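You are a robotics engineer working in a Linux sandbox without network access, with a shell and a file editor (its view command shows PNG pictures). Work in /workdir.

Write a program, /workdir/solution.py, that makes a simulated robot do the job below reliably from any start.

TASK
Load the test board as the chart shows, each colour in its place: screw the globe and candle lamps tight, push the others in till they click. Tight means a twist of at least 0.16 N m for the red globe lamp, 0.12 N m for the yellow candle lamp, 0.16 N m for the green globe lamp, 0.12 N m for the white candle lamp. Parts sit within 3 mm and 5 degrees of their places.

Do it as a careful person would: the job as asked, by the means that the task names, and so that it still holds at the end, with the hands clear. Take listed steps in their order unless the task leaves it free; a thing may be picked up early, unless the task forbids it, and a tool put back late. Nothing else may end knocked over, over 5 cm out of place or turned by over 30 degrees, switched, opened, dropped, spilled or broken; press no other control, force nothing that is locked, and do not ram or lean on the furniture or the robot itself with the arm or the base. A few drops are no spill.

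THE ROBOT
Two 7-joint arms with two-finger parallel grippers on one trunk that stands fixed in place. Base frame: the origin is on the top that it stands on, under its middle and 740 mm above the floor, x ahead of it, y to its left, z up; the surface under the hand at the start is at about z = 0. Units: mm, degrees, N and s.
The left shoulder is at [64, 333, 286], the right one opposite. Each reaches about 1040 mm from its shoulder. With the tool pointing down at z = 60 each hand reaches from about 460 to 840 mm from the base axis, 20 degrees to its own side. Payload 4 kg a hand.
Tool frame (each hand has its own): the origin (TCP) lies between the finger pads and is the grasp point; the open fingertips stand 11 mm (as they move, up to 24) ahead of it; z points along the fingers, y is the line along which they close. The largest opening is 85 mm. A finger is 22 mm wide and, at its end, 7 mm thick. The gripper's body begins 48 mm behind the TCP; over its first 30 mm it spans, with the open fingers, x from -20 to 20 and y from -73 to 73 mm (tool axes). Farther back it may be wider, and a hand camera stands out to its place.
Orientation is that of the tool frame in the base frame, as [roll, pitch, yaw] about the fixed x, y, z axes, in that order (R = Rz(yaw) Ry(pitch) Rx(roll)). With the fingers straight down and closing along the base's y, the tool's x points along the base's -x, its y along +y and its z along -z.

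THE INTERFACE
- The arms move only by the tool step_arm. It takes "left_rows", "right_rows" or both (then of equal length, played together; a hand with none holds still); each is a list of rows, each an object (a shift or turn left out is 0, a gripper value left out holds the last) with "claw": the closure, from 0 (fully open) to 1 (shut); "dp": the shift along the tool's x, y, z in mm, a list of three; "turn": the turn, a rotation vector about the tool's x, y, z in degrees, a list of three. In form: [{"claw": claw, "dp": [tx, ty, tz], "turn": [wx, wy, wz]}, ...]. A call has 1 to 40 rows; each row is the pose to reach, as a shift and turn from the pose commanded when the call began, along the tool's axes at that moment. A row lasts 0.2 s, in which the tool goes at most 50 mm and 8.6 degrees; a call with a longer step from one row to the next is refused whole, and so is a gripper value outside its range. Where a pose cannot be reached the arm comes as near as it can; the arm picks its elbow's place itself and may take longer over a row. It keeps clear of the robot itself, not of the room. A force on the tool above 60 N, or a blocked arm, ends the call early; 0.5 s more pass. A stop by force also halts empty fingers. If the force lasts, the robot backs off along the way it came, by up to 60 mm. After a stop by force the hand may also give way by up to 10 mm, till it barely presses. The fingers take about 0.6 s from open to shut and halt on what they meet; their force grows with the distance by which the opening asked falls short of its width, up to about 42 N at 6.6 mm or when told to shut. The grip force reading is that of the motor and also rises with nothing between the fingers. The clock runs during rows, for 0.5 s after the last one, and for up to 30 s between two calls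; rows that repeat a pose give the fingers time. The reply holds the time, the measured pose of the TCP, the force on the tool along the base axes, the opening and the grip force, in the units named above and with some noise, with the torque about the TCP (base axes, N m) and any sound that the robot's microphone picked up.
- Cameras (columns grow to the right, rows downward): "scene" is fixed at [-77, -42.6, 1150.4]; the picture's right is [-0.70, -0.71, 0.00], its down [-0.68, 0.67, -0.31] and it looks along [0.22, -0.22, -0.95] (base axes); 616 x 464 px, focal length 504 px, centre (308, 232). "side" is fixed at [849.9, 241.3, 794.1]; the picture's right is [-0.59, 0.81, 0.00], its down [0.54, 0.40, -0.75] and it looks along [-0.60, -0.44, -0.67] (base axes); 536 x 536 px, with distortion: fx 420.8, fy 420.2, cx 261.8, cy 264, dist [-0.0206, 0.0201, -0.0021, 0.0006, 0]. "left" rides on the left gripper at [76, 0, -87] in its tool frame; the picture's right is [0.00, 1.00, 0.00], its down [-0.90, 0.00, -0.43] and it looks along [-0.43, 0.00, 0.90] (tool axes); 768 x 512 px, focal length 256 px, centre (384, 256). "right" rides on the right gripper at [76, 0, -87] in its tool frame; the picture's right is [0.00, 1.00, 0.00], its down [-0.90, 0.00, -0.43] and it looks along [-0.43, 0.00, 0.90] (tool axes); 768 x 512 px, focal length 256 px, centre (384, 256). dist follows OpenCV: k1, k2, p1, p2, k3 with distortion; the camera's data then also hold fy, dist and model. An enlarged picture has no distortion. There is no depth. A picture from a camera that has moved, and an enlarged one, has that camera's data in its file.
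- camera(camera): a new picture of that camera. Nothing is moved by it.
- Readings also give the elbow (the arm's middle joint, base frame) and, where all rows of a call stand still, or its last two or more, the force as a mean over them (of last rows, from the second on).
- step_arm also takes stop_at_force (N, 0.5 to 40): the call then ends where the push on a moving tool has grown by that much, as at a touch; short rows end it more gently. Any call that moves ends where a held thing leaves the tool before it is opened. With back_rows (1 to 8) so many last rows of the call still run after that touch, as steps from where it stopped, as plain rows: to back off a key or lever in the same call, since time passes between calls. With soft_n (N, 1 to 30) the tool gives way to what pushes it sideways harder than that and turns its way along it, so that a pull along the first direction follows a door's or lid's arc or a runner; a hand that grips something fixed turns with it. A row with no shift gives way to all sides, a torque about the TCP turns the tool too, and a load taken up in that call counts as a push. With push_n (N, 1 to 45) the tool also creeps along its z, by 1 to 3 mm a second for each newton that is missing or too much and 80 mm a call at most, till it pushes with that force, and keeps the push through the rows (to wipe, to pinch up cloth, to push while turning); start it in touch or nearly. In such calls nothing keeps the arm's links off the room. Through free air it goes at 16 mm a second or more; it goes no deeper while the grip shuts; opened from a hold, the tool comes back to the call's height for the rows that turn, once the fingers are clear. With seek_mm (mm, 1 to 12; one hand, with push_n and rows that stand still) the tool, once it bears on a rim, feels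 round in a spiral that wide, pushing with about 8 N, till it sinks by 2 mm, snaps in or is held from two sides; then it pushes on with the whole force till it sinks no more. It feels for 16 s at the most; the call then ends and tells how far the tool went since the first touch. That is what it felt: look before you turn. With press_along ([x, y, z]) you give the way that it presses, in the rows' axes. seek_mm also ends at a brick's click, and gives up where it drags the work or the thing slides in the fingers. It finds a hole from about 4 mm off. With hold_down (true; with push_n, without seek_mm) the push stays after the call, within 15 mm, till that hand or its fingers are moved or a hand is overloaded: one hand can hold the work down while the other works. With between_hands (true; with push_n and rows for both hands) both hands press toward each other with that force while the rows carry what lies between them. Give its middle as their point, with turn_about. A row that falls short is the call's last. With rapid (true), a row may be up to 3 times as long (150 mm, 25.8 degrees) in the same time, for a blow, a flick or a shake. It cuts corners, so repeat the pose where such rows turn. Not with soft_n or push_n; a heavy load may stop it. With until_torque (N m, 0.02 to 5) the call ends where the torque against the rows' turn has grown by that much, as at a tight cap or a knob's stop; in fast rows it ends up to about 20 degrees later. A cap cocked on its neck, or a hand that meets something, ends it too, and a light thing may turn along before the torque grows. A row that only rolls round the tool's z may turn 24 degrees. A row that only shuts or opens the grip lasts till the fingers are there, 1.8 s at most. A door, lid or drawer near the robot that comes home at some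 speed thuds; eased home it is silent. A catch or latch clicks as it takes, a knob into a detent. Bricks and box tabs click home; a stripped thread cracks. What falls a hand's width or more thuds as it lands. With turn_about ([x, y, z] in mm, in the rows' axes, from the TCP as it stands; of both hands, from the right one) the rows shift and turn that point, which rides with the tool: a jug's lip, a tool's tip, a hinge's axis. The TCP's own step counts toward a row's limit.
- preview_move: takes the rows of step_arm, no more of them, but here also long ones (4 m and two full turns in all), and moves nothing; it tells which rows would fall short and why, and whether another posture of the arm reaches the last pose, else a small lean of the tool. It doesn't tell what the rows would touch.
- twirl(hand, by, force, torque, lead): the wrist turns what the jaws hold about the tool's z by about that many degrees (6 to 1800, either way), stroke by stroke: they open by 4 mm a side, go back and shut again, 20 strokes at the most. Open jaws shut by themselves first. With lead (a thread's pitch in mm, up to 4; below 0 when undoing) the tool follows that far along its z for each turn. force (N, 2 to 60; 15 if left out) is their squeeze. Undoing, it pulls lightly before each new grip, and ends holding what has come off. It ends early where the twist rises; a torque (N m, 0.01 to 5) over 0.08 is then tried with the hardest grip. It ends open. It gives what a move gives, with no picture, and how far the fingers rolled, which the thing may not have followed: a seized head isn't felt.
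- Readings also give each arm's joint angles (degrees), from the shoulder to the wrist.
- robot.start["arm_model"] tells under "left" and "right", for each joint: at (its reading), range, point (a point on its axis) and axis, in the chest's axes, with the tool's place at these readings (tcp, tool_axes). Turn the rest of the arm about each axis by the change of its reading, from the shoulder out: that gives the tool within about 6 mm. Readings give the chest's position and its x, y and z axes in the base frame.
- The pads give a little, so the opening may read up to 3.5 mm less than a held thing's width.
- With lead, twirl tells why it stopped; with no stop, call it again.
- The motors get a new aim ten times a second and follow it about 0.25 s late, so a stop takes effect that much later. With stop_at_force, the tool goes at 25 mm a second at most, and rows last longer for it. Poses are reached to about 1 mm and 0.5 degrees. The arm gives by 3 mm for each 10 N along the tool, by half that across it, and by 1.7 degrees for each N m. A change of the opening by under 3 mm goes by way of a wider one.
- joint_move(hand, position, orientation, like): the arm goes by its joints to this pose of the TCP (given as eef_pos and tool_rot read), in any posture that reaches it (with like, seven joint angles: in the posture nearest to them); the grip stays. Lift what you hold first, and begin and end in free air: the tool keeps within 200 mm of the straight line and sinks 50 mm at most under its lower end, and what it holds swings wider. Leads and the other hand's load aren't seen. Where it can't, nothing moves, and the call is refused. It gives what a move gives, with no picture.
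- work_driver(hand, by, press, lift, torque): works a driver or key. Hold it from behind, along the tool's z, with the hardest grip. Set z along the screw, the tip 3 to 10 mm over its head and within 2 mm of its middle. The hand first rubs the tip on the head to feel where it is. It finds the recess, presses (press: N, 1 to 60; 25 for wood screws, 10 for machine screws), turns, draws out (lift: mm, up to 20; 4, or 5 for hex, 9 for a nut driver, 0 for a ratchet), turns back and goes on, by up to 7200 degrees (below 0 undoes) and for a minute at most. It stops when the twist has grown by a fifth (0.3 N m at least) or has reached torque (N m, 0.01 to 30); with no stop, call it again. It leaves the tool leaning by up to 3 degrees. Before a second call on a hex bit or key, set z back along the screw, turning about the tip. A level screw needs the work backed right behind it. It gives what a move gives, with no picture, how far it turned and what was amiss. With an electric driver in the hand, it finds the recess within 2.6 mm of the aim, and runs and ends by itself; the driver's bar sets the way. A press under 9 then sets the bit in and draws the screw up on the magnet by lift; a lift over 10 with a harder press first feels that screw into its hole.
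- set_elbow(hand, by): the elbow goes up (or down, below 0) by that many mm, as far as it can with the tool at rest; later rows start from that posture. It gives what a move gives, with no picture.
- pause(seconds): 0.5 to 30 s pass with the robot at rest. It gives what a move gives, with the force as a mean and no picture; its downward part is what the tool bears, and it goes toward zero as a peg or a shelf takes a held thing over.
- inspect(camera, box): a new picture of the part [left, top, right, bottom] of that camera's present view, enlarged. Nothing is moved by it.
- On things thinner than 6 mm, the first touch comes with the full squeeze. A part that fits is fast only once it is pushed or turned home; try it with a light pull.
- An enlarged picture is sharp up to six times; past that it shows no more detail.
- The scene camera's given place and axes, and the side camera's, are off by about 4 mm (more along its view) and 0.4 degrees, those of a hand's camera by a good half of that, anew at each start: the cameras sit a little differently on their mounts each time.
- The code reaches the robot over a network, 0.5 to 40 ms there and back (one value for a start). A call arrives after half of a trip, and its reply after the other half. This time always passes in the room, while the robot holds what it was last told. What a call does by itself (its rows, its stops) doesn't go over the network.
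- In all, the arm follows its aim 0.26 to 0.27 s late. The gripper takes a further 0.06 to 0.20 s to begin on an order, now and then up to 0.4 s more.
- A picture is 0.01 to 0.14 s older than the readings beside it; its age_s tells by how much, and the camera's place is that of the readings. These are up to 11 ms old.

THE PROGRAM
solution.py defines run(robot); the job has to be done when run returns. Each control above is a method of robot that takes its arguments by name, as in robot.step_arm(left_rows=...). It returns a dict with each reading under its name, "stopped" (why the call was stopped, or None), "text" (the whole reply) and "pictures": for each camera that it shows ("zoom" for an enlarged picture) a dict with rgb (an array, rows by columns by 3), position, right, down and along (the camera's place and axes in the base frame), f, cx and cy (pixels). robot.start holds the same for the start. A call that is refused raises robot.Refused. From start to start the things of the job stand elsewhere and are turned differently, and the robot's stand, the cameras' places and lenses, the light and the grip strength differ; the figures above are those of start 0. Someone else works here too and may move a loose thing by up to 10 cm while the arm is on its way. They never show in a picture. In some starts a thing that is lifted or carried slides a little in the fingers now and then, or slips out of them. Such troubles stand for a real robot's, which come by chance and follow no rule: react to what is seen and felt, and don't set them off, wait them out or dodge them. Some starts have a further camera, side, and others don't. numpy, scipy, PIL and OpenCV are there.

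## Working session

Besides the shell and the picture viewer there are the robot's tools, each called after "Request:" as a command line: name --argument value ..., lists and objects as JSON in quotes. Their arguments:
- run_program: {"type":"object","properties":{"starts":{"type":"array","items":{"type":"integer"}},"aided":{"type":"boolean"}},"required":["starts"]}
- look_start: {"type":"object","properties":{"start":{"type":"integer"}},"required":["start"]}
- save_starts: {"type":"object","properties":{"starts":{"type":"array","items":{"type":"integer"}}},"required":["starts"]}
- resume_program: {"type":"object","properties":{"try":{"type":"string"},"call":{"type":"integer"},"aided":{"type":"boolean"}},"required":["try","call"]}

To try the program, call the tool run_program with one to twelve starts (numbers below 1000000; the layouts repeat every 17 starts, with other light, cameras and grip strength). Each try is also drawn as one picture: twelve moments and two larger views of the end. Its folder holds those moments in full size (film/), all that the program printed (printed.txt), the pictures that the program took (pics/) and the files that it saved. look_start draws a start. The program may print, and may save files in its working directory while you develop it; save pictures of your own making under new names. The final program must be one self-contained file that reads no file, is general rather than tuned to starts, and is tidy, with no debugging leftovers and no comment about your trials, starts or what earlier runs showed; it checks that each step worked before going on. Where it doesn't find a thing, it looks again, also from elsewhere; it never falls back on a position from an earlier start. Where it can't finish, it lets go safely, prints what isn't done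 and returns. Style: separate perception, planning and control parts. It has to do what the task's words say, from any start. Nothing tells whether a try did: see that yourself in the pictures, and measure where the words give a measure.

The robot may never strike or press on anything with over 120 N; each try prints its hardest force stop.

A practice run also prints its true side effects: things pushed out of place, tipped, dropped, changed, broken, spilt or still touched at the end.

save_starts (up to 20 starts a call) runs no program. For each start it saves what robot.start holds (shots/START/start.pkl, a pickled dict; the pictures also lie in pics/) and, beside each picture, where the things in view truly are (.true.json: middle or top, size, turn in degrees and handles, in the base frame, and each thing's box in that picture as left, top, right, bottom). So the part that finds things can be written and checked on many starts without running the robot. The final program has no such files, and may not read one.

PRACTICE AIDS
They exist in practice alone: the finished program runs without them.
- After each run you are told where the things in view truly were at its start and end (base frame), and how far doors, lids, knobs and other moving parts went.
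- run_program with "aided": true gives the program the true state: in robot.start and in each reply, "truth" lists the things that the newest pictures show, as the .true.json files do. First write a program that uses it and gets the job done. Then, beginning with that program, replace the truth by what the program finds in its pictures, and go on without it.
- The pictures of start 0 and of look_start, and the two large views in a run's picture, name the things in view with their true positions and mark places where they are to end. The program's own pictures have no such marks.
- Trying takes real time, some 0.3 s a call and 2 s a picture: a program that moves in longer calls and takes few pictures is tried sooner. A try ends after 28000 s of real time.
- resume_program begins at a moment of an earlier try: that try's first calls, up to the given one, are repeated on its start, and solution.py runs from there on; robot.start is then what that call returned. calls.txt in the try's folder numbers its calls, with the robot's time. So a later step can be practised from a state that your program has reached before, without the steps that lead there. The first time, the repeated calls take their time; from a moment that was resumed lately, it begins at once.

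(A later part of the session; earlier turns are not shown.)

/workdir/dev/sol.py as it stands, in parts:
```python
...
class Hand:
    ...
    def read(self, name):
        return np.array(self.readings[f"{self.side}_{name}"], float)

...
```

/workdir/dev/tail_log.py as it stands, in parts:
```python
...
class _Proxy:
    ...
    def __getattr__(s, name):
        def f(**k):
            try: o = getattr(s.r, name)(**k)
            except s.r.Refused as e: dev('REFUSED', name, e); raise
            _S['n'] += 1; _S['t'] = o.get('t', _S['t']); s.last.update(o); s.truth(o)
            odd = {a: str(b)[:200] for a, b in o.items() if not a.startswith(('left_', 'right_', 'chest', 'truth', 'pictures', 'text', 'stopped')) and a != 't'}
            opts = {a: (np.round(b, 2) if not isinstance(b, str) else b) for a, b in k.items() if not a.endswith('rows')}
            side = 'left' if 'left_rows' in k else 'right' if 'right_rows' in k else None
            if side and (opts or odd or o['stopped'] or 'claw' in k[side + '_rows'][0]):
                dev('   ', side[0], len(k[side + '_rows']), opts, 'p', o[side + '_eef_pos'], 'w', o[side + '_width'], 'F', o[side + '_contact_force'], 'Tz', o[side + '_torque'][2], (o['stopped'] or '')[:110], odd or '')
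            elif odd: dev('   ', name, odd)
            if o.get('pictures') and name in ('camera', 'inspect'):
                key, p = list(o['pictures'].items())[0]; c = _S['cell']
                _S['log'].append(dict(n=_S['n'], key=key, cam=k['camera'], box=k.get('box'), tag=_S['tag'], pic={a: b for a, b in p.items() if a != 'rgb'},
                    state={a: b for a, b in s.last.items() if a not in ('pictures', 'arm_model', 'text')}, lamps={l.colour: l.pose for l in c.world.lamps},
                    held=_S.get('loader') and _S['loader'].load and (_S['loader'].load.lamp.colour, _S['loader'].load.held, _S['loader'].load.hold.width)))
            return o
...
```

```bash
cd /workdir; wc runs/010_start0/dev.txt; head -150 runs/010_start0/dev.txt | cut -c1-260
```

```text
  1078  23695 126876 runs/010_start0/dev.txt
[0 0s] >> survey
[1 1s]     l 2 {} p [370.6, -59.0, 339.9] w 85.0 F [0.4, -1.0, -0.3] Tz 0.01  {"left joints allow a turn about the tool's z of": '[50.0, -340.0]'}
[2 2s]     r 1 {} p [390.6, -490.3, 340.1] w 85.2 F [0.3, 0.0, 0.3] Tz -0.02  {"right joints allow a turn about the tool's z of": '[30.0, -330.0]'}
[3 2s]     camera {'taken': ''}
[4 2s]     camera {'taken': ''}
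[5 2s]     camera {'taken': ''}
[5 2s] >> overview
[6 7s]     l 14 {} p [494.5, 253.4, 340.3] w 85.0 F [0.3, 0.0, 0.1] Tz -0.02  {"left joints allow a turn about the tool's z of": '[110.0, -290.0]'}
[7 9s]     r 4 {} p [284.8, -460.4, 339.6] w 85.2 F [0.2, -0.9, -0.3] Tz 0.0  {"right joints allow a turn about the tool's z of": '[50.0, -360.0]'}
[8 9s]     camera {'taken': ''}
[9 13s]     r 18 {} p [347.6, -225.3, 340.7] w 85.2 F [0.5, 0.8, 0.8] Tz 0.02  {"right joints allow a turn about the tool's z of": '[140.0, -200.0]'}
[10 13s]     camera {'taken': ''}
[11 14s]     r 4 {} p [455.6, -330.7, 340.4] w 85.2 F [0.0, -0.1, -0.4] Tz -0.01  {"right joints allow a turn about the tool's z of": '[230.0, -170.0]'}
[12 14s]     camera {'taken': ''}
[13 17s]     r 7 {} p [362.2, -74.6, 338.7] w 85.2 F [0.1, 0.4, 0.4] Tz 0.01  {"right joints allow a turn about the tool's z of": '[170.0, -240.0]'}
[14 17s]     camera {'taken': ''}
[15 22s]     r 22 {} p [217.3, -570.2, 340.2] w 85.2 F [0.4, -0.2, 0.1] Tz 0.01  {"right joints allow a turn about the tool's z of": '[50.0, -360.0]'}
[16 23s]     r 1 {} p [212.6, -593.2, 339.2] w 85.2 F [-1.4, 0.1, -0.5] Tz 0.01  {"right joints allow a turn about the tool's z of": '[50.0, -360.0]'}
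[17 23s]     camera {'taken': ''}
[17 23s] >> board_views
[18 24s]     l 1 {} p [537.5, 246.6, 341.1] w 85.0 F [-0.3, 0.2, -0.1] Tz 0.02  {"left joints allow a turn about the tool's z of": '[110.0, -280.0]'}
[19 28s]     r 20 {} p [285.0, -200.3, 241.1] w 85.2 F [-0.3, 0.3, -0.1] Tz 0.01  {"right joints allow a turn about the tool's z of": '[80.0, -270.0]'}
[20 28s]     inspect {'1.82 times; it has an f, cx and cy of its own': ''}
[21 34s]     r 23 {} p [316.7, -284.4, 240.0] w 85.2 F [-1.1, -0.2, -0.6] Tz -0.01  {"right joints allow a turn about the tool's z of": '[260.0, -90.0]'}
[22 34s]     inspect {'1.80 times; it has an f, cx and cy of its own': ''}
[23 37s]     r 13 {} p [321.0, -329.6, 339.3] w 85.2 F [0.0, -0.1, 0.2] Tz 0.03  {"right joints allow a turn about the tool's z of": '[200.0, -220.0]'}
[24 37s]     inspect {'4.20 times; it has an f, cx and cy of its own': ''}
[25 41s]     r 19 {} p [347.8, -828.5, 339.9] w 85.2 F [-0.2, 0.8, -0.1] Tz -0.01  {"right joints allow a turn about the tool's z of": '[140.0, -230.0]'}
[26 45s]     l 17 {} p [303.6, -90.8, 158.4] w 85.0 F [-0.4, 0.1, 0.7] Tz 0.01  {"left joints allow a turn about the tool's z of": '[140.0, -320.0]'}
[27 45s]     inspect {'1.99 times; it has an f, cx and cy of its own': ''}
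[28 49s]     l 14 {} p [303.2, -89.4, 161.1] w 85.0 F [0.6, 0.7, 0.9] Tz -0.03  {"left joints allow a turn about the tool's z of": '[230.0, -230.0]'}
[29 49s]     inspect {'1.89 times; it has an f, cx and cy of its own': ''}
[30 53s]     l 16 {} p [240.7, -167.5, 158.9] w 85.0 F [0.2, 0.0, -0.7] Tz 0.03  {"left joints allow a turn about the tool's z of": '[340.0, -60.0]'}
[31 53s]     inspect {'2.13 times; it has an f, cx and cy of its own': ''}
[31 53s]    calibrate [ 286.9 -249.3] 0.08 left[-0.  -1.4  2. ][-0.1  0.3  0.1] right[1.2 0.2 1.7][ 0.1 -0.3 -0.3] scene[ 0.7  0.5 -1.7][-0.   0.3 -0.2] cpu 2.3
[31 53s] >> read_chart
[31 53s]    find blue 0.81 tip [ 403.7 -423.4    0.5] tilt 0.0 yaw 92.3 ERR(0) [-0.3  0.6 -0. ] tilt 0 dyaw -39.7 cpu 3.7
[31 53s]    find green 0.68 tip [397.7 203.4   2.2] tilt 3.9 yaw 111.3 ERR(0) [-0.7 -0.7  2.1] tilt 0 dyaw 58.3 cpu 2.9
[31 53s]    find orange 0.96 tip [152.   66.3   0.1] tilt 0.0 yaw -71.8 ERR(0) [-0.  -0.7 -0.4] tilt 0 dyaw 4.2 cpu 0.5
[31 53s]    find pink 0.65 tip [212.9 152.9   2.7] tilt 0.0 yaw 66.5 ERR(0) [100.9 783.9   2.7] tilt 0 dyaw -35.5 cpu 0.9
[31 53s]    find purple 0.02 tip [ 482.  -637.8   57. ] tilt 144.5 yaw 119.0 ERR(0) [ 277.8 -806.2    4.4] tilt 0 dyaw 64.0 cpu 2.7
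[31 53s]    find red 0.84 tip [ 322.  -503.     6.2] tilt 0.0 yaw 43.6 ERR(0) [-0.   2.   0.2] tilt 0 dyaw -24.4 cpu 3.2
[31 53s]    find teal 0.33 tip [ 486.4 -651.9   -0.7] tilt 0.8 yaw -108.9 ERR(0) [ 0.6  0.4 -1.2] tilt 0 dyaw -0.9 cpu 2.5
[31 53s]    find yellow 0.86 tip [144.4 -47.4   3.7] tilt 0.0 yaw 64.5 ERR(0) [-0.6 -0.4  3.7] tilt 0 dyaw -41.5 cpu 2.4
[31 53s]    find black 0.61 tip [427.1  81.1   0.5] tilt 0.0 yaw 97.2 ERR(0) [ 0.1  1.1 -0. ] tilt 0 dyaw -0.8 cpu 3.0
[31 53s]    find white 0.86 tip [ 416.  -311.8    1.8] tilt 0.0 yaw 26.7 ERR(0) [-0.   1.2  1.8] tilt 0 dyaw 75.7 cpu 3.5
[31 53s] >> find_again:purple
[31 53s] >> overview
[32 85s]     l 12 {} p [256.2, 95.7, 340.0] w 85.0 F [0.2, 0.3, 0.3] Tz 0.04  {"left joints allow a turn about the tool's z of": '[300.0, -110.0]'}
[33 88s]     set_elbow {'right hand out of reach, approached as far as the arm can': 'row 1'}
[34 89s]     r 6 {} p [363.1, -583.4, 340.5] w 85.2 F [1.1, 1.3, -1.0] Tz 0.02  {"right joints allow a turn about the tool's z of": '[110.0, -300.0]'}
[35 89s]     inspect {'1.00 times; it has an f, cx and cy of its own': ''}
[36 92s]     r 4 {} p [473.2, -481.5, 339.9] w 85.2 F [0.2, -0.3, 0.5] Tz 0.01  {"right joints allow a turn about the tool's z of": '[70.0, -350.0]'}
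[37 92s]     inspect {'1.00 times; it has an f, cx and cy of its own': ''}
[38 95s]     r 13 {} p [472.1, -179.2, 340.4] w 85.2 F [0.0, 0.4, -0.1] Tz -0.02  {"right joints allow a turn about the tool's z of": '[120.0, -290.0]'}
[39 95s]     inspect {'1.00 times; it has an f, cx and cy of its own': ''}
[40 98s]     r 10 {} p [561.1, -617.3, 342.2] w 85.2 F [0.4, 0.2, -0.3] Tz -0.01  {"right joints allow a turn about the tool's z of": '[130.0, -250.0]'}
[41 98s]     inspect {'1.22 times; it has an f, cx and cy of its own': ''}
[42 104s]     r 21 {} p [555.2, -91.7, 342.7] w 85.2 F [-0.3, 0.2, -0.1] Tz 0.0  {"right joints allow a turn about the tool's z of": '[240.0, -150.0]'}
[43 105s]     r 4 {} p [558.3, -42.1, 339.3] w 85.2 F [-0.7, 0.2, -0.3] Tz -0.03  {"right joints allow a turn about the tool's z of": '[250.0, -130.0]'}
[44 105s]     inspect {'1.00 times; it has an f, cx and cy of its own': ''}
[45 108s]     r 5 {} p [581.4, -239.0, 340.0] w 85.2 F [-0.3, -0.5, -0.6] Tz -0.02  {"right joints allow a turn about the tool's z of": '[250.0, -140.0]'}
[46 111s]     l 3 {} p [364.8, 76.3, 340.8] w 85.0 F [-1.0, 0.0, -0.3] Tz 0.01  {"left joints allow a turn about the tool's z of": '[200.0, -200.0]'}
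[47 111s]     inspect {'1.00 times; it has an f, cx and cy of its own': ''}
[48 113s]     l 4 {} p [344.7, 226.5, 339.7] w 85.0 F [0.0, -0.1, 0.7] Tz 0.02  {"left joints allow a turn about the tool's z of": '[250.0, -170.0]'}
[49 113s]     inspect {'1.00 times; it has an f, cx and cy of its own': ''}
[50 114s]     l 4 {} p [455.4, 329.4, 339.9] w 85.0 F [-0.7, 0.4, -0.6] Tz -0.03  {"left joints allow a turn about the tool's z of": '[170.0, -230.0]'}
[51 114s]     inspect {'1.05 times; it has an f, cx and cy of its own': ''}
[51 114s]    find purple 0.00 None cpu 0.1
[51 114s] PRINT purple capsule lamp: the purple capsule lamp was not found
[51 114s] >> free_hands
[51 114s] >> find_again:purple
[51 114s] >> overview
[52 119s]     r 13 {} p [228.1, -130.9, 340.5] w 85.2 F [0.3, -0.1, -0.1] Tz 0.03  {"right joints allow a turn about the tool's z of": '[230.0, -50.0]'}
[53 119s]     inspect {'1.02 times; it has an f, cx and cy of its own': ''}
[54 121s]     r 4 {} p [111.9, -29.4, 339.4] w 85.2 F [-0.4, 0.6, -0.5] Tz -0.01  {"right joints allow a turn about the tool's z of": '[290.0, -130.0]'}
[55 121s]     inspect {'1.00 times; it has an f, cx and cy of its own': ''}
[56 127s]     r 21 {} p [87.3, -321.8, 340.0] w 85.2 F [-0.1, 0.3, 0.2] Tz -0.03  {'right hand out of reach, approached as far as the arm can': "row 20 (row 20: the arm would meet the robot's body; short by 11.0 mm and 6.0 degrees)", "right joints allow a turn
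[56 127s] PRINT purple capsule lamp: the arm fell short of a pose
[56 127s] >> free_hands
[56 127s] >> find_again:purple
[56 127s] >> overview
[57 128s]     set_elbow {'right hand out of reach, approached as far as the arm can': 'row 1'}
[58 129s]     r 7 {} p [90.7, -322.4, 339.8] w 85.2 F [0.6, -0.2, -1.1] Tz -0.02  {'right hand out of reach, approached as far as the arm can': "row 1 (row 1: the arm would meet the robot's body; short by 29.0 mm and 6.0 degrees)", "right joints allow a turn a
[58 129s] PRINT purple capsule lamp: the arm fell short of a pose
[58 129s] >> free_hands
[59 130s]     set_elbow {'right hand out of reach, approached as far as the arm can': 'row 1'}
[59 130s] >> examine:red
[60 131s]     r 13 {} p [90.6, -322.4, 339.8] w 85.2 F [0.4, 0.0, -0.9] Tz 0.03  {'right hand out of reach, approached as far as the arm can': "row 1 (row 1: the arm would meet the robot's body; short by 29.0 mm and 7.0 degrees)", "right joints allow a turn ab
[60 131s] PRINT red globe lamp: the arm fell short of a pose
[60 131s] >> free_hands
[61 131s]     set_elbow {'right hand out of reach, approached as far as the arm can': 'row 1'}
[61 131s] >> examine:red
[62 132s]     r 13 {} p [90.6, -322.4, 339.8] w 85.2 F [0.0, -0.1, -0.9] Tz 0.0  {'right hand out of reach, approached as far as the arm can': "row 1 (row 1: the arm would meet the robot's body; short by 29.0 mm and 7.0 degrees)", "right joints allow a turn ab
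[62 132s] PRINT red globe lamp: the arm fell short of a pose
[62 132s] >> free_hands
[63 133s]     set_elbow {'right hand out of reach, approached as far as the arm can': 'row 1'}
[63 133s] >> examine:red
[64 134s]     r 13 {} p [90.6, -322.4, 339.8] w 85.2 F [0.7, 0.0, -0.4] Tz 0.0  {'right hand out of reach, approached as far as the arm can': "row 1 (row 1: the arm would meet the robot's body; short by 29.0 mm and 7.0 degrees)", "right joints allow a turn abo
[64 134s] PRINT red globe lamp: the arm fell short of a pose
[64 134s] >> free_hands
[65 136s]     l 5 {} p [636.0, 330.6, 338.8] w 85.0 F [-0.9, 0.0, 0.1] Tz -0.01  {"left joints allow a turn about the tool's z of": '[170.0, -200.0]'}
[66 137s]     set_elbow {'right hand out of reach, approached as far as the arm can': 'row 1'}
[66 137s] >> examine:green
[67 142s]     r 16 {} p [300.9, 90.7, 160.8] w 85.2 F [0.2, -0.2, 0.3] Tz 0.01  {"right joints allow a turn about the tool's z of": '[290.0, -110.0]'}
[68 142s]     camera {'taken': ''}
[68 142s]    presence pink 0.03 tip [212.9 152.9   2.7] tilt 0.0 yaw 66.5 ERR(0) [100.9 783.9   2.7] tilt 0 dyaw -35.5 cpu 0.0
[69 142s]     inspect {'4.61 times; it has an f, cx and cy of its own': ''}
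[69 142s]    measure_lamp green 1 q 0.21 tip [398.1 204.2  -1.7] tilt 3.9 yaw 89.9 ERR(0) [ 0.9  0.1 -1.8] tilt 0 dyaw 36.9 cpu 0.1
[69 142s] PRINT green globe lamp: the green globe lamp could not be measured
[69 142s] >> free_hands
[69 142s] >> find_again:green
[69 142s] >> overview
[70 145s]     r 12 {} p [286.5, -200.6, 339.8] w 85.2 F [0.0, -0.6, 0.2] Tz -0.03  {"right joints allow a turn about the tool's z of": '[230.0, -190.0]'}
[71 147s]     set_elbow {'left hand out of reach, approached as far as the arm can': 'row 1'}
[72 148s]     l 5 {} p [514.8, 162.7, 341.1] w 85.0 F [1.2, -0.2, 0.6] Tz -0.01  {"left joints allow a turn about the tool's z of": '[180.0, -220.0]'}
[73 148s]     inspect {'2.30 times; it has an f, cx and cy of its own': ''}
[74 150s]     l 7 {} p [635.0, 331.1, 340.5] w 85.0 F [-0.2, -0.4, 0.1] Tz 0.0  {"left joints allow a turn about the tool's z of": '[130.0, -250.0]'}
[75 150s]     inspect {'1.75 times; it has an f, cx and cy of its own': ''}
[76 154s]     l 11 {} p [228.4, 131.9, 339.5] w 85.0 F [0.8, -0.2, 0.4] Tz -0.01  {"left joints allow a turn about the tool's z of": '[170.0, -230.0]'}
[77 154s]     inspect {'1.49 times; it has an f, cx and cy of its own': ''}
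[77 154s]    find green 0.57 tip [397.4 206.6  -0.3] tilt 0.0 yaw -106.5 ERR(0) [-0.6 -0.4 -0.3] tilt 0 dyaw 20.5 cpu 1.6
[78 159s]     l 8 {} p [501.0, -38.6, 339.8] w 85.0 F [0.7, 0.4, -0.6] Tz 0.0  {"left joints allow a turn about the tool's z of": '[230.0, -150.0]'}
[78 159s] >> examine:green
[78 159s]    measure_lamp green 0 q 0.00 tip [397.4 206.6  -0.3] tilt 0.0 yaw -106.5 ERR(0) [-0.6 -0.4 -0.3] tilt 0 dyaw 20.5 cpu 0.0
[78 159s] PRINT green globe lamp: the green globe lamp could not be measured
[78 159s] >> free_hands
[78 159s] >> find_again:green
[78 159s] >> overview
[79 163s]     l 11 {} p [59.3, 69.5, 338.3] w 85.0 F [-0.1, -1.2, 0.4] Tz 0.0  {"left joints allow a turn about the tool's z of": '[200.0, -220.0]'}
[80 163s]     inspect {'1.53 times; it has an f, cx and cy of its own': ''}
[81 165s]     l 7 {} p [60.4, -156.3, 340.1] w 85.0 F [-0.5, -0.5, -0.6] Tz -0.05  {"left joints allow a turn about the tool's z of": '[250.0, -140.0]'}
[82 165s]     inspect {'2.26 times; it has an f, cx and cy of its own': ''}
[83 171s]     l 21 {} p [298.3, 287.8, 337.7] w 85.0 F [-0.6, -0.2, 0.4] Tz -0.01  {"left joints allow a turn about the tool's z of": '[360.0, -60.0]'}
[84 172s]     l 2 {} p [320.4, 330.7, 340.4] w 85.0 F [0.5, 0.5, -0.3] Tz 0.01  {"left joints allow a turn about the tool's z of": '[300.0, -50.0]'}
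[85 172s]     inspect {'2.26 times; it has an f, cx and cy of its own': ''}
[86 175s]     l 8 {} p [598.6, 133.7, 342.4] w 85.0 F [0.9, -1.0, 0.0] Tz -0.02  {"left joints allow a turn about the tool's z of": '[290.0, -90.0]'}
[87 175s]     inspect {'1.82 times; it has an f, cx and cy of its own': ''}
[87 175s]    find green 0.51 tip [397.  207.3  -0.8] tilt 0.0 yaw -116.2 ERR(0) [-1.   0.3 -0.8] tilt 0 dyaw 10.8 cpu 2.0
[88 181s]     l 7 {} p [637.0, 328.9, 338.9] w 85.0 F [-0.8, -0.8, -0.8] Tz 0.01  {"left joints allow a turn about the tool's z of": '[250.0, -120.0]'}
[88 181s] >> examine:green
[89 184s]     r 13 {} p [371.6, 41.1, 159.5] w 85.2 F [-0.8, -0.2, 0.1] Tz 0.02  {"right joints allow a turn about the tool's z of": '[320.0, -80.0]'}
[90 184s]     camera {'taken': ''}
[91 184s]     inspect {'4.10 times; it has an f, cx and cy of its own': ''}
[91 184s]    measure_lamp green 1 q 0.27 tip [397.9 209.1  -1.8] tilt 0.0 yaw -103.6 ERR(0) [-0.1  2.1 -1.8] tilt 0 dyaw 23.4 cpu 0.2
[91 184s]    best right lean 0 w 48.5 open 70.5 at [ 0.   0.  70.7] cost 0.2 cpu 0.2
[92 186s]     l 1 {} p [636.9, 328.9, 338.8] w 85.0 F [-0.4, -0.6, -0.2] Tz 0.0  {"left joints allow a turn about the tool's z of": '[250.0, -120.0]'}
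[92 186s] >> pick:green
[93 188s]     r 6 {} p [398.4, 210.2, 120.3] w 71.1 F [-0.2, 0.2, 0.2] Tz 0.02  {"right joints allow a turn about the tool's z of": '[310.0, -60.0]'}
[94 188s]     inspect {'4.44 times; it has an f, cx and cy of its own': ''}
```

View /workdir/runs/010_start0/film.png

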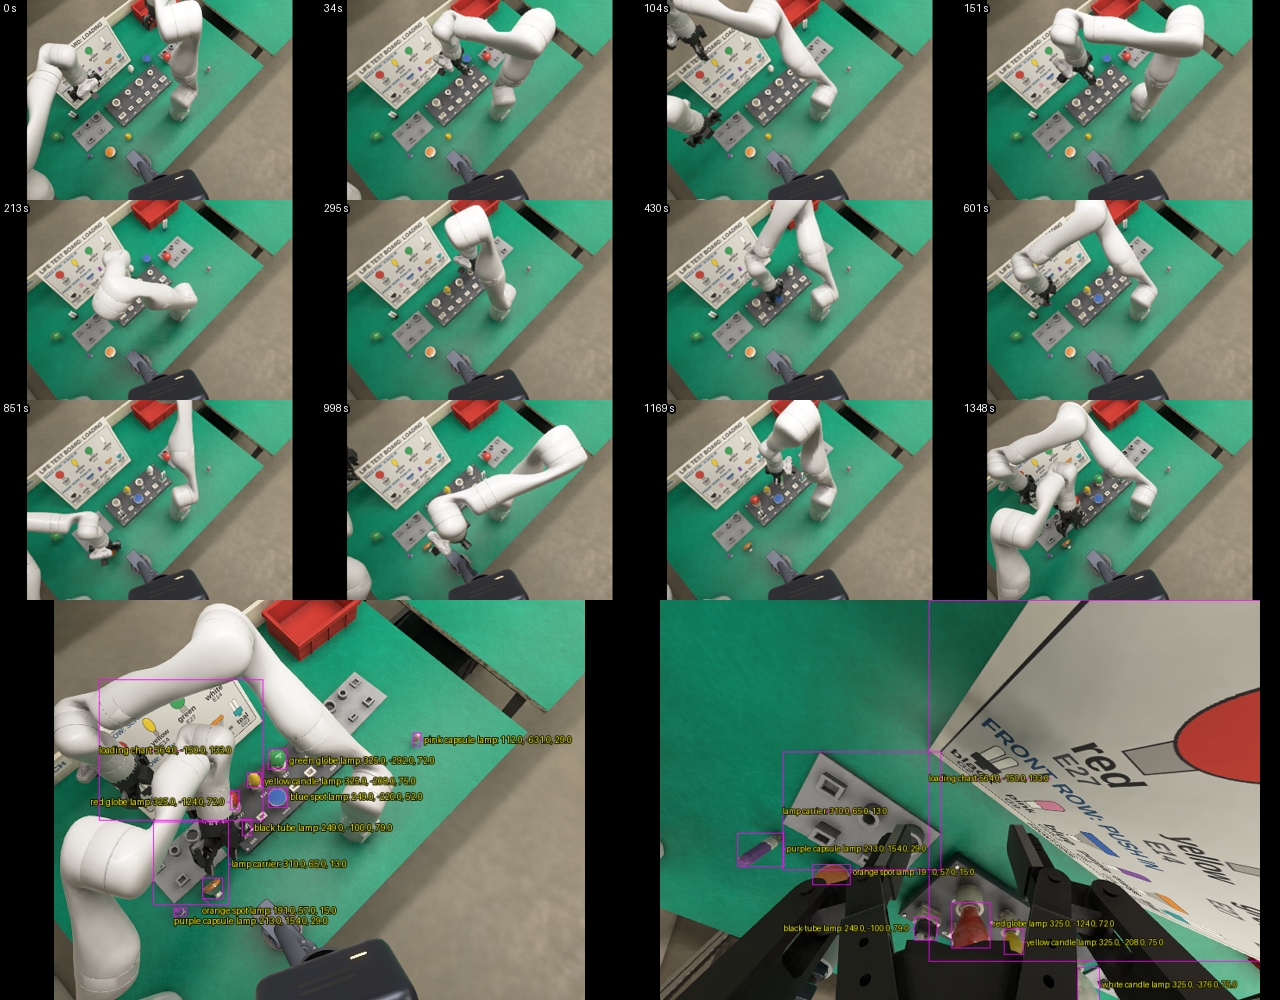

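```bash
cd /workdir; python - <<'E'
p='/workdir/dev/tail_log.py'; s=open(p).read()
s=s.replace("and a != 't'}","and a not in ('t', 'taken') and 'allow a turn' not in a and 'times; it has' not in a}")
s=s.replace("""if side and (opts or odd or o['stopped'] or 'claw' in k[side + '_rows'][0]):""","""if side and (opts or odd or o['stopped'] or 'claw' in k[side + '_rows'][0]):""")
s=s.replace("(o['stopped'] or '')[:110], odd or '')","(o['stopped'] or '')[11:80], {a[:24]: b for a, b in odd.items()} or '')")
open(p,'w').write(s)
E
cat > dev/cl.sh <<'E'
#!/bin/bash
# compact log
sed -E -e "s/,? ?\"(left|right) joints allow a turn about the tool's z of\": '[^']*'//" -e "s/the force on the tool changed.*got/FORCE/; s/the force on the tool changed[^{]*/FORCE /; s/the torque grew[^{]*/TORQUE /; s/ cpu [0-9.]+$//; s/stopped in row/row/; s/ \((left|right) hand\)//; s/np.float64//g; s/  +/ /g" "$1" | grep -v "camera {'taken\|times; it has" | grep -Ev "^\[[0-9]+ [0-9]+s\] [lr] [0-9]+ \{\} p .* \{\}$"
E
chmod +x dev/cl.sh; dev/cl.sh runs/010_start0/dev.txt | awk -F'[][ ]' '$2>=93 && $2<=330' | cut -c1-200
```

```text
[94 188s] measure_lamp green 2 q 0.25 tip [397.5 208.4 -0.9] tilt 0.0 yaw -84.8 ERR(0) [-0.5 1.4 -0.9] tilt 0 dyaw 42.2
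[94 188s] PRINT green globe lamp: the green globe lamp could not be measured
[94 188s] >> free_hands
[95 189s] >> examine:yellow
[98 191s] measure_lamp yellow 1 q 0.63 tip [144. -44.7 3.8] tilt 0.0 yaw 47.8 ERR(0) [-1. 2.3 3.8] tilt 0 dyaw -58.2
[98 191s] best right lean 0 w 34.5 open 56.5 at [-0. -0. 60.3] cost 0.2
[98 191s] >> pick:yellow
[100 193s] measure_lamp yellow 2 q 0.62 tip [144.1 -45.9 2.1] tilt 0.0 yaw 42.7 ERR(0) [-0.9 1.1 2.1] tilt 0 dyaw -63.3
[102 198s] r 18 {'stop_at_force': (4.0)} p [143.5, -47.2, 61.7] w 57.3 F [1.0, -0.2, -0.6] Tz 0.03 {}
[103 198s] measure_lamp yellow 3 q 0.50 tip [144. -46.1 1.6] tilt 0.0 yaw 35.1 ERR(0) [-1. 0.9 1.6] tilt 0 dyaw -70.9
[107 204s] r 6 {'stop_at_force': np.int64(12)} p [145.2, -47.1, 83.6] w 34.3 F [-0.4, -0.5, 0.1] Tz 0.02 {}
[108 204s] measure_held yellow q 0.72 d [-0.2 0.7 1. ] [-0.4 -0.3 -0.1] tip [144.5 -45.6 21.2] tilt 0.4 yaw 35.2 ERR(0) [-0.7 1.1 0.2] tilt 0 dyaw -70.8
[108 204s] >> carry
[109 206s] >> start_thread
[110 206s] measure_held yellow q 0.64 d [-1. -0. 0.1] [ 0.1 -0.6 -0.1] tip [ 325.9 -207.7 74.5] tilt 0.4 yaw 0.0 ERR(0) [0.6 0.5 0.4] tilt 0 dyaw -62.0
[112 209s] r 10 {'stop_at_force': (4.0)} p [325.5, -208.4, 99.4] w 34.3 F [0.6, -0.8, 0.1] Tz 0.08 row 9: FORCE {}
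[112 209s] enter 1.7
[113 213s] r 15 {'until_torque': (0.15)} p [324.7, -208.3, 98.6] w 34.3 F [4.7, -2.8, -1.4] Tz 0.03 {}
[114 215s] >> screw_home:yellow
[119 225s] r 19 {'until_torque': (0.1)} p [324.3, -208.8, 94.0] w 34.5 F [-0.4, -4.8, 0.6] Tz -0.01 {}
[125 237s] r 17 {'until_torque': (0.1)} p [324.7, -208.4, 92.7] w 34.2 F [-0.7, -2.4, 2.3] Tz 0.03 {}
[129 248s] r 18 {'until_torque': (0.1)} p [324.6, -208.4, 90.6] w 34.4 F [-2.2, -5.5, 0.0] Tz 0.02 {}
[133 260s] r 17 {'until_torque': (0.1)} p [325.2, -208.9, 88.6] w 34.4 F [0.5, -1.0, 0.6] Tz -0.14 row 15: TORQUE {}
[134 261s] twist_further 0.14
[135 262s] twist_further 0.21
[136 264s] twist_further 0.18
[137 265s] twist_further 0.19
[138 267s] twist_further 0.82
[140 269s] >> confirm:yellow
[141 269s] is_home yellow True tip [ 324.9 -207.3 28. ] tilt 0.0 yaw 90.1 ERR(0) [-0.1 0.7 -0. ] tilt 0 dyaw 28.1
[142 273s] set_elbow {'right hand out of reach, approached as far as the arm can': 'row 1'}
[142 273s] >> examine:white
[145 274s] measure_lamp white 1 q 0.48 tip [ 415.3 -312. 1.5] tilt 0.0 yaw 25.0 ERR(0) [-0.7 1. 1.5] tilt 0 dyaw 74.0
[145 274s] best right lean 0 w 34.5 open 56.5 at [-0. 0. 60.3] cost 0.2
[145 274s] >> pick:white
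[148 282s] measure_lamp white 2 q 0.50 tip [ 416.3 -312.1 0.5] tilt 0.0 yaw 24.6 ERR(0) [0.3 0.9 0.5] tilt 0 dyaw 73.6
[149 286s] r 18 {'stop_at_force': (4.0)} p [416.1, -312.7, 60.7] w 57.0 F [0.0, -0.3, -0.1] Tz 0.01 {}
[150 286s] measure_lamp white 3 q 0.47 tip [ 416.4 -312. 1. ] tilt 0.0 yaw 24.3 ERR(0) [0.4 1. 1. ] tilt 0 dyaw 73.3
[153 291s] r 6 {'stop_at_force': np.int64(12)} p [416.5, -312.4, 82.7] w 33.5 F [-0.4, 0.3, 0.1] Tz 0.02 {}
[154 291s] measure_held white q 0.57 d [ 1.3 -0.6 -1. ] [ 1.1 0.6 -0. ] tip [ 415.8 -311.2 22.1] tilt 1.1 yaw 24.3 ERR(0) [-0.3 2. 2.1] tilt 1 dyaw 74.3
[154 291s] >> carry
[155 294s] >> start_thread
[156 294s] measure_held white q 0.54 d [ 0.4 -0. -0.7] [ 0.1 -0.5 -0. ] tip [ 325. -373.7 76.8] tilt 0.2 yaw 15.1 ERR(0) [-0. 2.4 2.8] tilt 0 dyaw 74.1
[161 300s] r 10 {'stop_at_force': (4.0)} p [324.7, -376.9, 102.8] w 33.5 F [-0.1, 0.5, -0.5] Tz 0.0 row 7: FORCE {}
[161 300s] enter 7.5
[162 317s] r 4 {'push_n': np.int64(8), 'press_along': array([ 0., -0., 1.]), 'seek_mm': np.int64(4)} p [325.0, -375.8, 98.7] w 33.5 F [-12.0, 2.1, 10.8] Tz -0.03 {, 'the right tool went since the firs
[163 320s] r 15 {'until_torque': (0.15)} p [325.3, -375.9, 98.1] w 33.5 F [-10.5, -0.2, 9.6] Tz 0.0 {}
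[164 322s] >> screw_home:white
[169 331s] r 18 {'until_torque': (0.1)} p [324.2, -376.3, 94.0] w 33.7 F [-5.9, -5.6, 0.8] Tz 0.0 {}
[173 342s] r 17 {'until_torque': (0.1)} p [324.3, -376.3, 92.7] w 34.5 F [-5.2, -4.2, -0.6] Tz 0.01 {}
[178 355s] r 17 {'until_torque': (0.1)} p [324.6, -376.2, 90.0] w 34.4 F [-2.3, -3.7, 3.3] Tz 0.04 {}
[182 367s] r 17 {'until_torque': (0.1)} p [324.5, -376.5, 88.1] w 34.6 F [-0.1, -1.5, 0.1] Tz -0.12 row 17: TORQUE {}
[183 368s] twist_further 0.11
[184 369s] twist_further 0.16
[185 371s] twist_further 0.21
[186 372s] twist_further 0.20
[187 373s] twist_further 0.83
[189 376s] >> confirm:white
[190 376s] is_home white True tip [ 325.1 -375.3 28. ] tilt 0.0 yaw 90.1 ERR(0) [ 0.1 0.7 -0. ] tilt 0 dyaw -30.9
[191 379s] set_elbow {'right hand out of reach, approached as far as the arm can': 'row 1'}
[191 379s] >> examine:blue
[197 387s] measure_lamp blue 2 q 0.29 tip [ 403.4 -423.7 -1.5] tilt 0.0 yaw 107.0 ERR(0) [-0.6 0.3 -2. ] tilt 0 dyaw -25.0
[197 387s] best right lean 12 w 48.3 open 70.3 at [ 0.4 -1.4 50.5] cost 0.5
[198 391s] set_elbow {'right hand out of reach, approached as far as the arm can': 'row 1'}
[198 391s] >> pick:blue
[201 397s] measure_lamp blue 3 q 0.34 tip [ 404. -423.1 -2.1] tilt 0.0 yaw 124.9 ERR(0) [-0. 0.9 -2.6] tilt 0 dyaw -7.1
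[203 401s] r 9 {'stop_at_force': (4.0)} p [405.3, -422.1, 48.3] w 70.8 F [0.0, -0.9, -0.2] Tz 0.0 {}
[204 401s] measure_lamp blue 4 q 0.33 tip [ 404.1 -423.4 -1.9] tilt 0.0 yaw 118.2 ERR(0) [ 0.1 0.6 -2.4] tilt 0 dyaw -13.8
[207 406s] r 6 {'stop_at_force': np.int64(12)} p [405.5, -422.9, 69.4] w 49.4 F [-0.2, 0.1, -1.0] Tz 0.0 {}
[208 406s] measure_held blue q 0.55 d [-1.9 -0.3 1.7] [ 0.7 -0. -0.4] tip [ 402. -424.6 16.7] tilt 0.8 yaw 118.0 ERR(0) [-1.8 -0.8 -3.8] tilt 1 dyaw -14.0
[208 406s] >> carry
[209 409s] >> plug_in
[210 409s] measure_held blue q 0.65 d [ 2. -0.1 -1.6] [0.2 1.3 0.1] tip [ 249.8 -218.4 67.4] tilt 1.3 yaw 90.2 ERR(0) [-0.7 0.4 -2.2] tilt 0 dyaw -13.8
[213 413s] r 11 {'stop_at_force': (4.0)} p [251.7, -218.7, 84.2] w 49.4 F [-0.7, -0.1, 1.3] Tz 0.0 row 9: FORCE {}
[213 413s] enter 5.5
[214 430s] r 4 {'push_n': (14.0), 'press_along': array([ 0.2, -0. , 1. ]), 'seek_mm': np.int64(3)} p [253.0, -218.6, 83.9] w 49.4 F [-7.2, 2.6, 9.4] Tz -0.04 {, 'the right tool went since the first to
[216 431s] measure_held blue q 0.68 d [ 0.2 0. -0.7] [-0.1 -0.1 0. ] tip [ 252.1 -218.9 66.2] tilt 0.5 yaw 90.1 ERR(0) [-0.2 1.1 -2.3] tilt 1 dyaw -13.9
[218 434s] r 11 {'stop_at_force': (4.0)} p [251.7, -218.6, 84.1] w 49.4 F [0.7, 0.2, 1.6] Tz -0.01 row 8: FORCE {}
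[218 434s] enter 6.1
[219 452s] r 4 {'push_n': (14.0), 'press_along': array([ 0.2, -0. , 1. ]), 'seek_mm': np.int64(3)} p [253.5, -219.9, 83.5] w 49.4 F [-2.9, 2.1, 4.9] Tz -0.01 {, 'the right tool went since the first to
[221 452s] measure_held blue q 0.65 d [-2.7 0. 0.8] [ 0. -2.9 0. ] tip [ 247. -220.4 65.8] tilt 2.5 yaw 90.2 ERR(0) [-1. 0.9 -2.7] tilt 3 dyaw -12.8
[226 458s] r 11 {'stop_at_force': (4.0)} p [251.2, -219.0, 84.4] w 49.4 F [-1.5, -1.2, 0.7] Tz 0.02 row 8: FORCE {}
[226 458s] enter 6.0
[227 476s] r 4 {'push_n': (14.0), 'press_along': array([ 0.2, -0. , 1. ]), 'seek_mm': np.int64(3)} p [249.9, -216.8, 84.5] w 49.4 F [-1.1, -2.2, 7.8] Tz -0.01 {, 'the right tool went since the first t
[229 476s] measure_held blue q 0.69 d [-2.6 0.2 0.7] [-0. -3.2 0.4] tip [ 245.5 -218.7 64.2] tilt 3.1 yaw 90.8 ERR(0) [-1.3 0.6 -3.4] tilt 4 dyaw -13.2
[231 480s] r 11 {'stop_at_force': (4.0)} p [250.9, -219.2, 83.2] w 49.4 F [-0.3, -0.6, 0.9] Tz 0.01 row 9: FORCE {}
[231 480s] enter 4.3
[232 489s] r 4 {'push_n': (14.0), 'press_along': array([ 0.1, -0. , 1. ]), 'seek_mm': np.int64(3)} p [254.8, -219.9, 76.9] w 49.4 F [-0.8, 1.2, 1.0] Tz -0.04 row 4: it sank and bears again, or is held
[234 490s] measure_held blue q 0.81 d [-5.7 0.1 0.8] [-0.1 -7.1 -0. ] tip [ 242.2 -219.8 66.6] tilt 7.0 yaw 90.0 ERR(0) [-1.1 0. -4.1] tilt 8 dyaw -13.0
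[237 495s] r 11 {'stop_at_force': (4.0)} p [250.2, -219.5, 84.8] w 49.4 F [0.4, 0.6, -0.2] Tz -0.02 row 9: FORCE {}
[237 495s] enter 5.2
[238 512s] r 4 {'push_n': (14.0), 'press_along': array([-0., -0., 1.]), 'seek_mm': np.int64(3)} p [248.3, -218.8, 84.4] w 49.4 F [6.2, -3.4, 6.1] Tz -0.02 {, 'the right tool went since the first touch
[240 513s] measure_held blue q 0.82 d [-3.4 -0. 0.5] [ 0.1 -4.1 0. ] tip [ 242.4 -218.8 64.6] tilt 4.8 yaw 91.2 ERR(0) [-1.7 -0.5 -4. ] tilt 5 dyaw -12.8
[245 518s] r 11 {'stop_at_force': (4.0)} p [243.0, -223.4, 91.9] w 49.4 F [0.1, -0.5, 1.1] Tz -0.02 row 5: FORCE {}
[245 518s] enter 11.7
[246 528s] r 4 {'push_n': (14.0), 'press_along': array([-0.1, -0. , 1. ]), 'seek_mm': np.int64(3)} p [248.7, -219.2, 78.7] w 49.4 F [2.9, 2.9, -1.6] Tz 0.06 {'right hand out of reach, approached as fa
[246 528s] PRINT blue spot lamp: the arm fell short of a pose
[246 528s] >> free_hands
[246 528s] >> set_down
[246 528s] >> carry
[248 532s] measure_held blue q 0.77 d [0.5 0.4 0.9] [-0.5 1.6 -0.2] tip [ 401.9 -425. 35.1] tilt 2.0 yaw 118.1 ERR(0) [-1.9 -1.3 -5.4] tilt 3 dyaw -11.9
[250 535s] r 8 {'stop_at_force': (2.5)} p [405.4, -421.7, 48.8] w 49.4 F [-0.2, -0.5, -0.2] Tz 0.02 {}
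[253 541s] set_elbow {'right hand out of reach, approached as far as the arm can': 'row 1'}
[253 541s] >> examine:blue
[255 543s] presence blue -0.73 tip [ 404.1 -423.4 -1.9] tilt 0.0 yaw 118.2 ERR(0) [11.1 13.6 8.6] tilt 58 dyaw -34.8
[255 543s] PRINT blue spot lamp: the blue spot lamp is no longer where it was
[255 543s] >> free_hands
[255 543s] >> find_again:blue
[255 543s] >> overview
[261 551s] find blue 0.71 tip [ 387.5 -416.6 1.9] tilt 53.9 yaw -110.2 ERR(0) [-7.9 1.5 2.7] tilt 58 dyaw -83.2
[261 551s] >> examine:blue
[266 561s] presence blue -0.17 tip [ 387.5 -416.6 1.9] tilt 53.9 yaw -110.2 ERR(0) [-7.9 1.5 2.7] tilt 58 dyaw -83.2
[267 561s] presence blue -0.28 tip [ 387.5 -416.6 1.9] tilt 53.9 yaw -110.2 ERR(0) [-7.9 1.5 2.7] tilt 58 dyaw -83.2
[267 561s] measure_lamp blue 2 q 0.43 tip [ 404.5 -419.3 2. ] tilt 57.2 yaw -23.5 ERR(0) [1.3 0.8 1.8] tilt 58 dyaw 3.5
[267 561s] best None
[267 561s] best right lean 45 w 48.3 open 70.3 at [12.1 12.1 50.7] cost 4.4
[267 561s] >> pick:blue
[269 566s] presence blue 0.04 tip [ 404.5 -419.3 2. ] tilt 57.2 yaw -23.5 ERR(0) [1.3 0.8 1.8] tilt 58 dyaw 3.5
[269 566s] measure_lamp blue 3 q 0.44 tip [ 404.8 -419.1 2.1] tilt 57.9 yaw -22.9 ERR(0) [1.3 1. 1.6] tilt 58 dyaw 4.1
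[271 570s] r 11 {'stop_at_force': (4.0)} p [393.9, -454.1, 42.3] w 70.8 F [-0.3, 0.3, -0.2] Tz -0.03 {}
[272 570s] presence blue 0.04 tip [ 404.8 -419.1 2.1] tilt 57.9 yaw -22.9 ERR(0) [1.3 1. 1.6] tilt 58 dyaw 4.1
[272 570s] measure_lamp blue 4 q 0.43 tip [ 404.9 -419. 2.1] tilt 58.2 yaw -23.2 ERR(0) [1.3 1. 1.5] tilt 58 dyaw 3.8
[274 574s] r 6 {'stop_at_force': np.int64(12)} p [399.7, -460.1, 60.5] w 49.1 F [0.1, 0.5, -0.5] Tz -0.02 {}
[275 574s] measure_held blue q 0.57 d [-2.3 0.3 2.8] [-0.2 -0.3 0.3] tip [ 408.6 -425.8 17.2] tilt 57.8 yaw -22.9 ERR(0) [ 0.2 0.3 -1.3] tilt 58 dyaw 4.1
[275 574s] >> carry
[276 579s] >> plug_in
[277 579s] measure_held blue q 0.58 d [ 0.5 -0.5 -1.2] [ 0.7 0.2 -0.3] tip [ 248.1 -217.7 67.5] tilt 0.8 yaw 89.6 ERR(0) [-1.6 2.6 -0. ] tilt 1 dyaw 3.6
[279 582s] r 11 {'stop_at_force': (4.0)} p [235.1, -206.6, 87.1] w 48.4 F [-0.3, 0.0, 0.2] Tz 0.0 row 7: FORCE {}
[279 582s] enter 8.6
[280 586s] r 4 {'push_n': (14.0), 'press_along': array([ 0.7, -0. , 0.7]), 'seek_mm': np.int64(3)} p [232.6, -203.8, 78.3] w 48.4 F [-1.0, -0.3, 0.6] Tz -0.01 row 4: it sank and bears again, or is hel
[282 589s] >> confirm:blue
[283 589s] is_home blue True tip [ 248.9 -219.4 28. ] tilt 0.0 yaw 90.1 ERR(0) [-0.1 0.6 -0.5] tilt 0 dyaw 1.1
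[283 589s] >> examine:pink
[289 596s] presence pink 0.26 tip [212.9 152.9 2.7] tilt 0.0 yaw 66.5 ERR(0) [100.9 783.9 2.7] tilt 0 dyaw -35.5
[289 596s] measure_lamp pink 2 q 0.62 tip [212.7 154.8 0.7] tilt 0.0 yaw 52.4 ERR(0) [100.7 785.8 0.7] tilt 0 dyaw -49.6
[289 596s] best right lean 12 w 16.4 open 38.4 at [ 1.9 1.1 51.3] cost 0.5
[289 596s] >> pick:pink
[289 596s] PRINT pink capsule lamp: no clear way was found
[289 596s] >> free_hands
[289 596s] >> examine:pink
[295 605s] measure_lamp pink 2 q 0.66 tip [212.8 154.4 0.8] tilt 0.0 yaw 53.1 ERR(0) [100.8 785.4 0.8] tilt 0 dyaw -48.9
[295 605s] best right lean 12 w 16.4 open 38.4 at [ 1.9 1.1 51.3] cost 0.5
[296 610s] set_elbow {'right hand out of reach, approached as far as the arm can': 'row 1'}
[296 610s] >> pick:pink
[296 610s] PRINT pink capsule lamp: no clear way was found
[296 610s] >> free_hands
[297 612s] >> examine:pink
[303 617s] measure_lamp pink 2 q 0.64 tip [212.5 154.8 0.4] tilt 0.0 yaw 52.7 ERR(0) [100.5 785.8 0.4] tilt 0 dyaw -49.3
[303 617s] best right lean 12 w 16.4 open 38.4 at [ 1.9 1.1 51.3] cost 0.5
[303 617s] >> pick:pink
[303 617s] PRINT pink capsule lamp: no clear way was found
[303 617s] >> free_hands
[305 621s] >> examine:black
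[308 622s] measure_lamp black 1 q 0.73 tip [427. 81.2 -0.2] tilt 0.0 yaw 97.5 ERR(0) [ 0. 1.2 -0.7] tilt 0 dyaw -0.5
[308 622s] best right lean 0 w 12.4 open 34.4 at [ 0. 0. 88.7] cost 0.0
[309 624s] >> pick:black
[311 627s] measure_lamp black 2 q 0.54 tip [427.1 81.5 -0.6] tilt 0.0 yaw 97.6 ERR(0) [ 0.1 1.5 -1.1] tilt 0 dyaw -0.4
[313 632s] r 14 {'stop_at_force': (4.0)} p [427.0, 81.1, 87.5] w 33.9 F [0.3, -0.5, 0.1] Tz 0.01 {}
[314 632s] presence black 0.15 tip [427.1 81.5 -0.6] tilt 0.0 yaw 97.6 ERR(0) [ 0.1 1.5 -1.1] tilt 0 dyaw -0.4
[314 632s] measure_lamp black 3 q 0.49 tip [427.2 81.4 -0.5] tilt 0.0 yaw 97.6 ERR(0) [ 0.2 1.4 -1. ] tilt 0 dyaw -0.4
[317 636s] r 5 {'stop_at_force': np.int64(12)} p [427.7, 80.9, 109.1] w 11.8 F [0.6, -0.1, -0.1] Tz -0.01 {}
[318 636s] measure_held black q 0.52 d [ 2.1 -0.2 3.2] [ 0.5 4.6 -0.3] tip [427.2 83.2 16.5] tilt 4.6 yaw 97.9 ERR(0) [ 0.2 -0.7 -4.1] tilt 0 dyaw -0.1
[318 636s] >> carry
[319 639s] >> plug_in
[320 639s] measure_held black q 0.58 d [ 0.8 -0.6 3.9] [ 0.9 3.1 -0.7] tip [247.3 -97.6 62.6] tilt 3.5 yaw 90.6 ERR(0) [ 0.2 -3.6 -8. ] tilt 4 dyaw 0.6
[322 643s] r 11 {'stop_at_force': (4.0)} p [247.2, -90.8, 123.6] w 11.8 F [-0.9, 0.5, 0.9] Tz -0.02 row 11: FORCE {}
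[322 643s] enter 0.6
[323 645s] r 4 {'push_n': (14.0), 'press_along': array([ 0.1, -0. , 1. ])} p [247.8, -88.6, 118.5] w 11.8 F [-1.9, 1.8, 1.6] Tz 0.02 {}
[325 646s] measure_held black q 0.59 d [ 0.3 0.6 -1.5] [-0.8 -0.1 0.2] tip [ 249. -101.2 69.1] tilt 1.2 yaw 90.0 ERR(0) [ 0.1 -3.7 -6.5] tilt 8 dyaw 1.0
[330 652s] r 11 {'stop_at_force': (4.0)} p [247.7, -90.2, 123.4] w 11.8 F [-0.1, 0.2, 0.1] Tz 0.01 row 11: FORCE {}
[330 652s] enter 1.8
```

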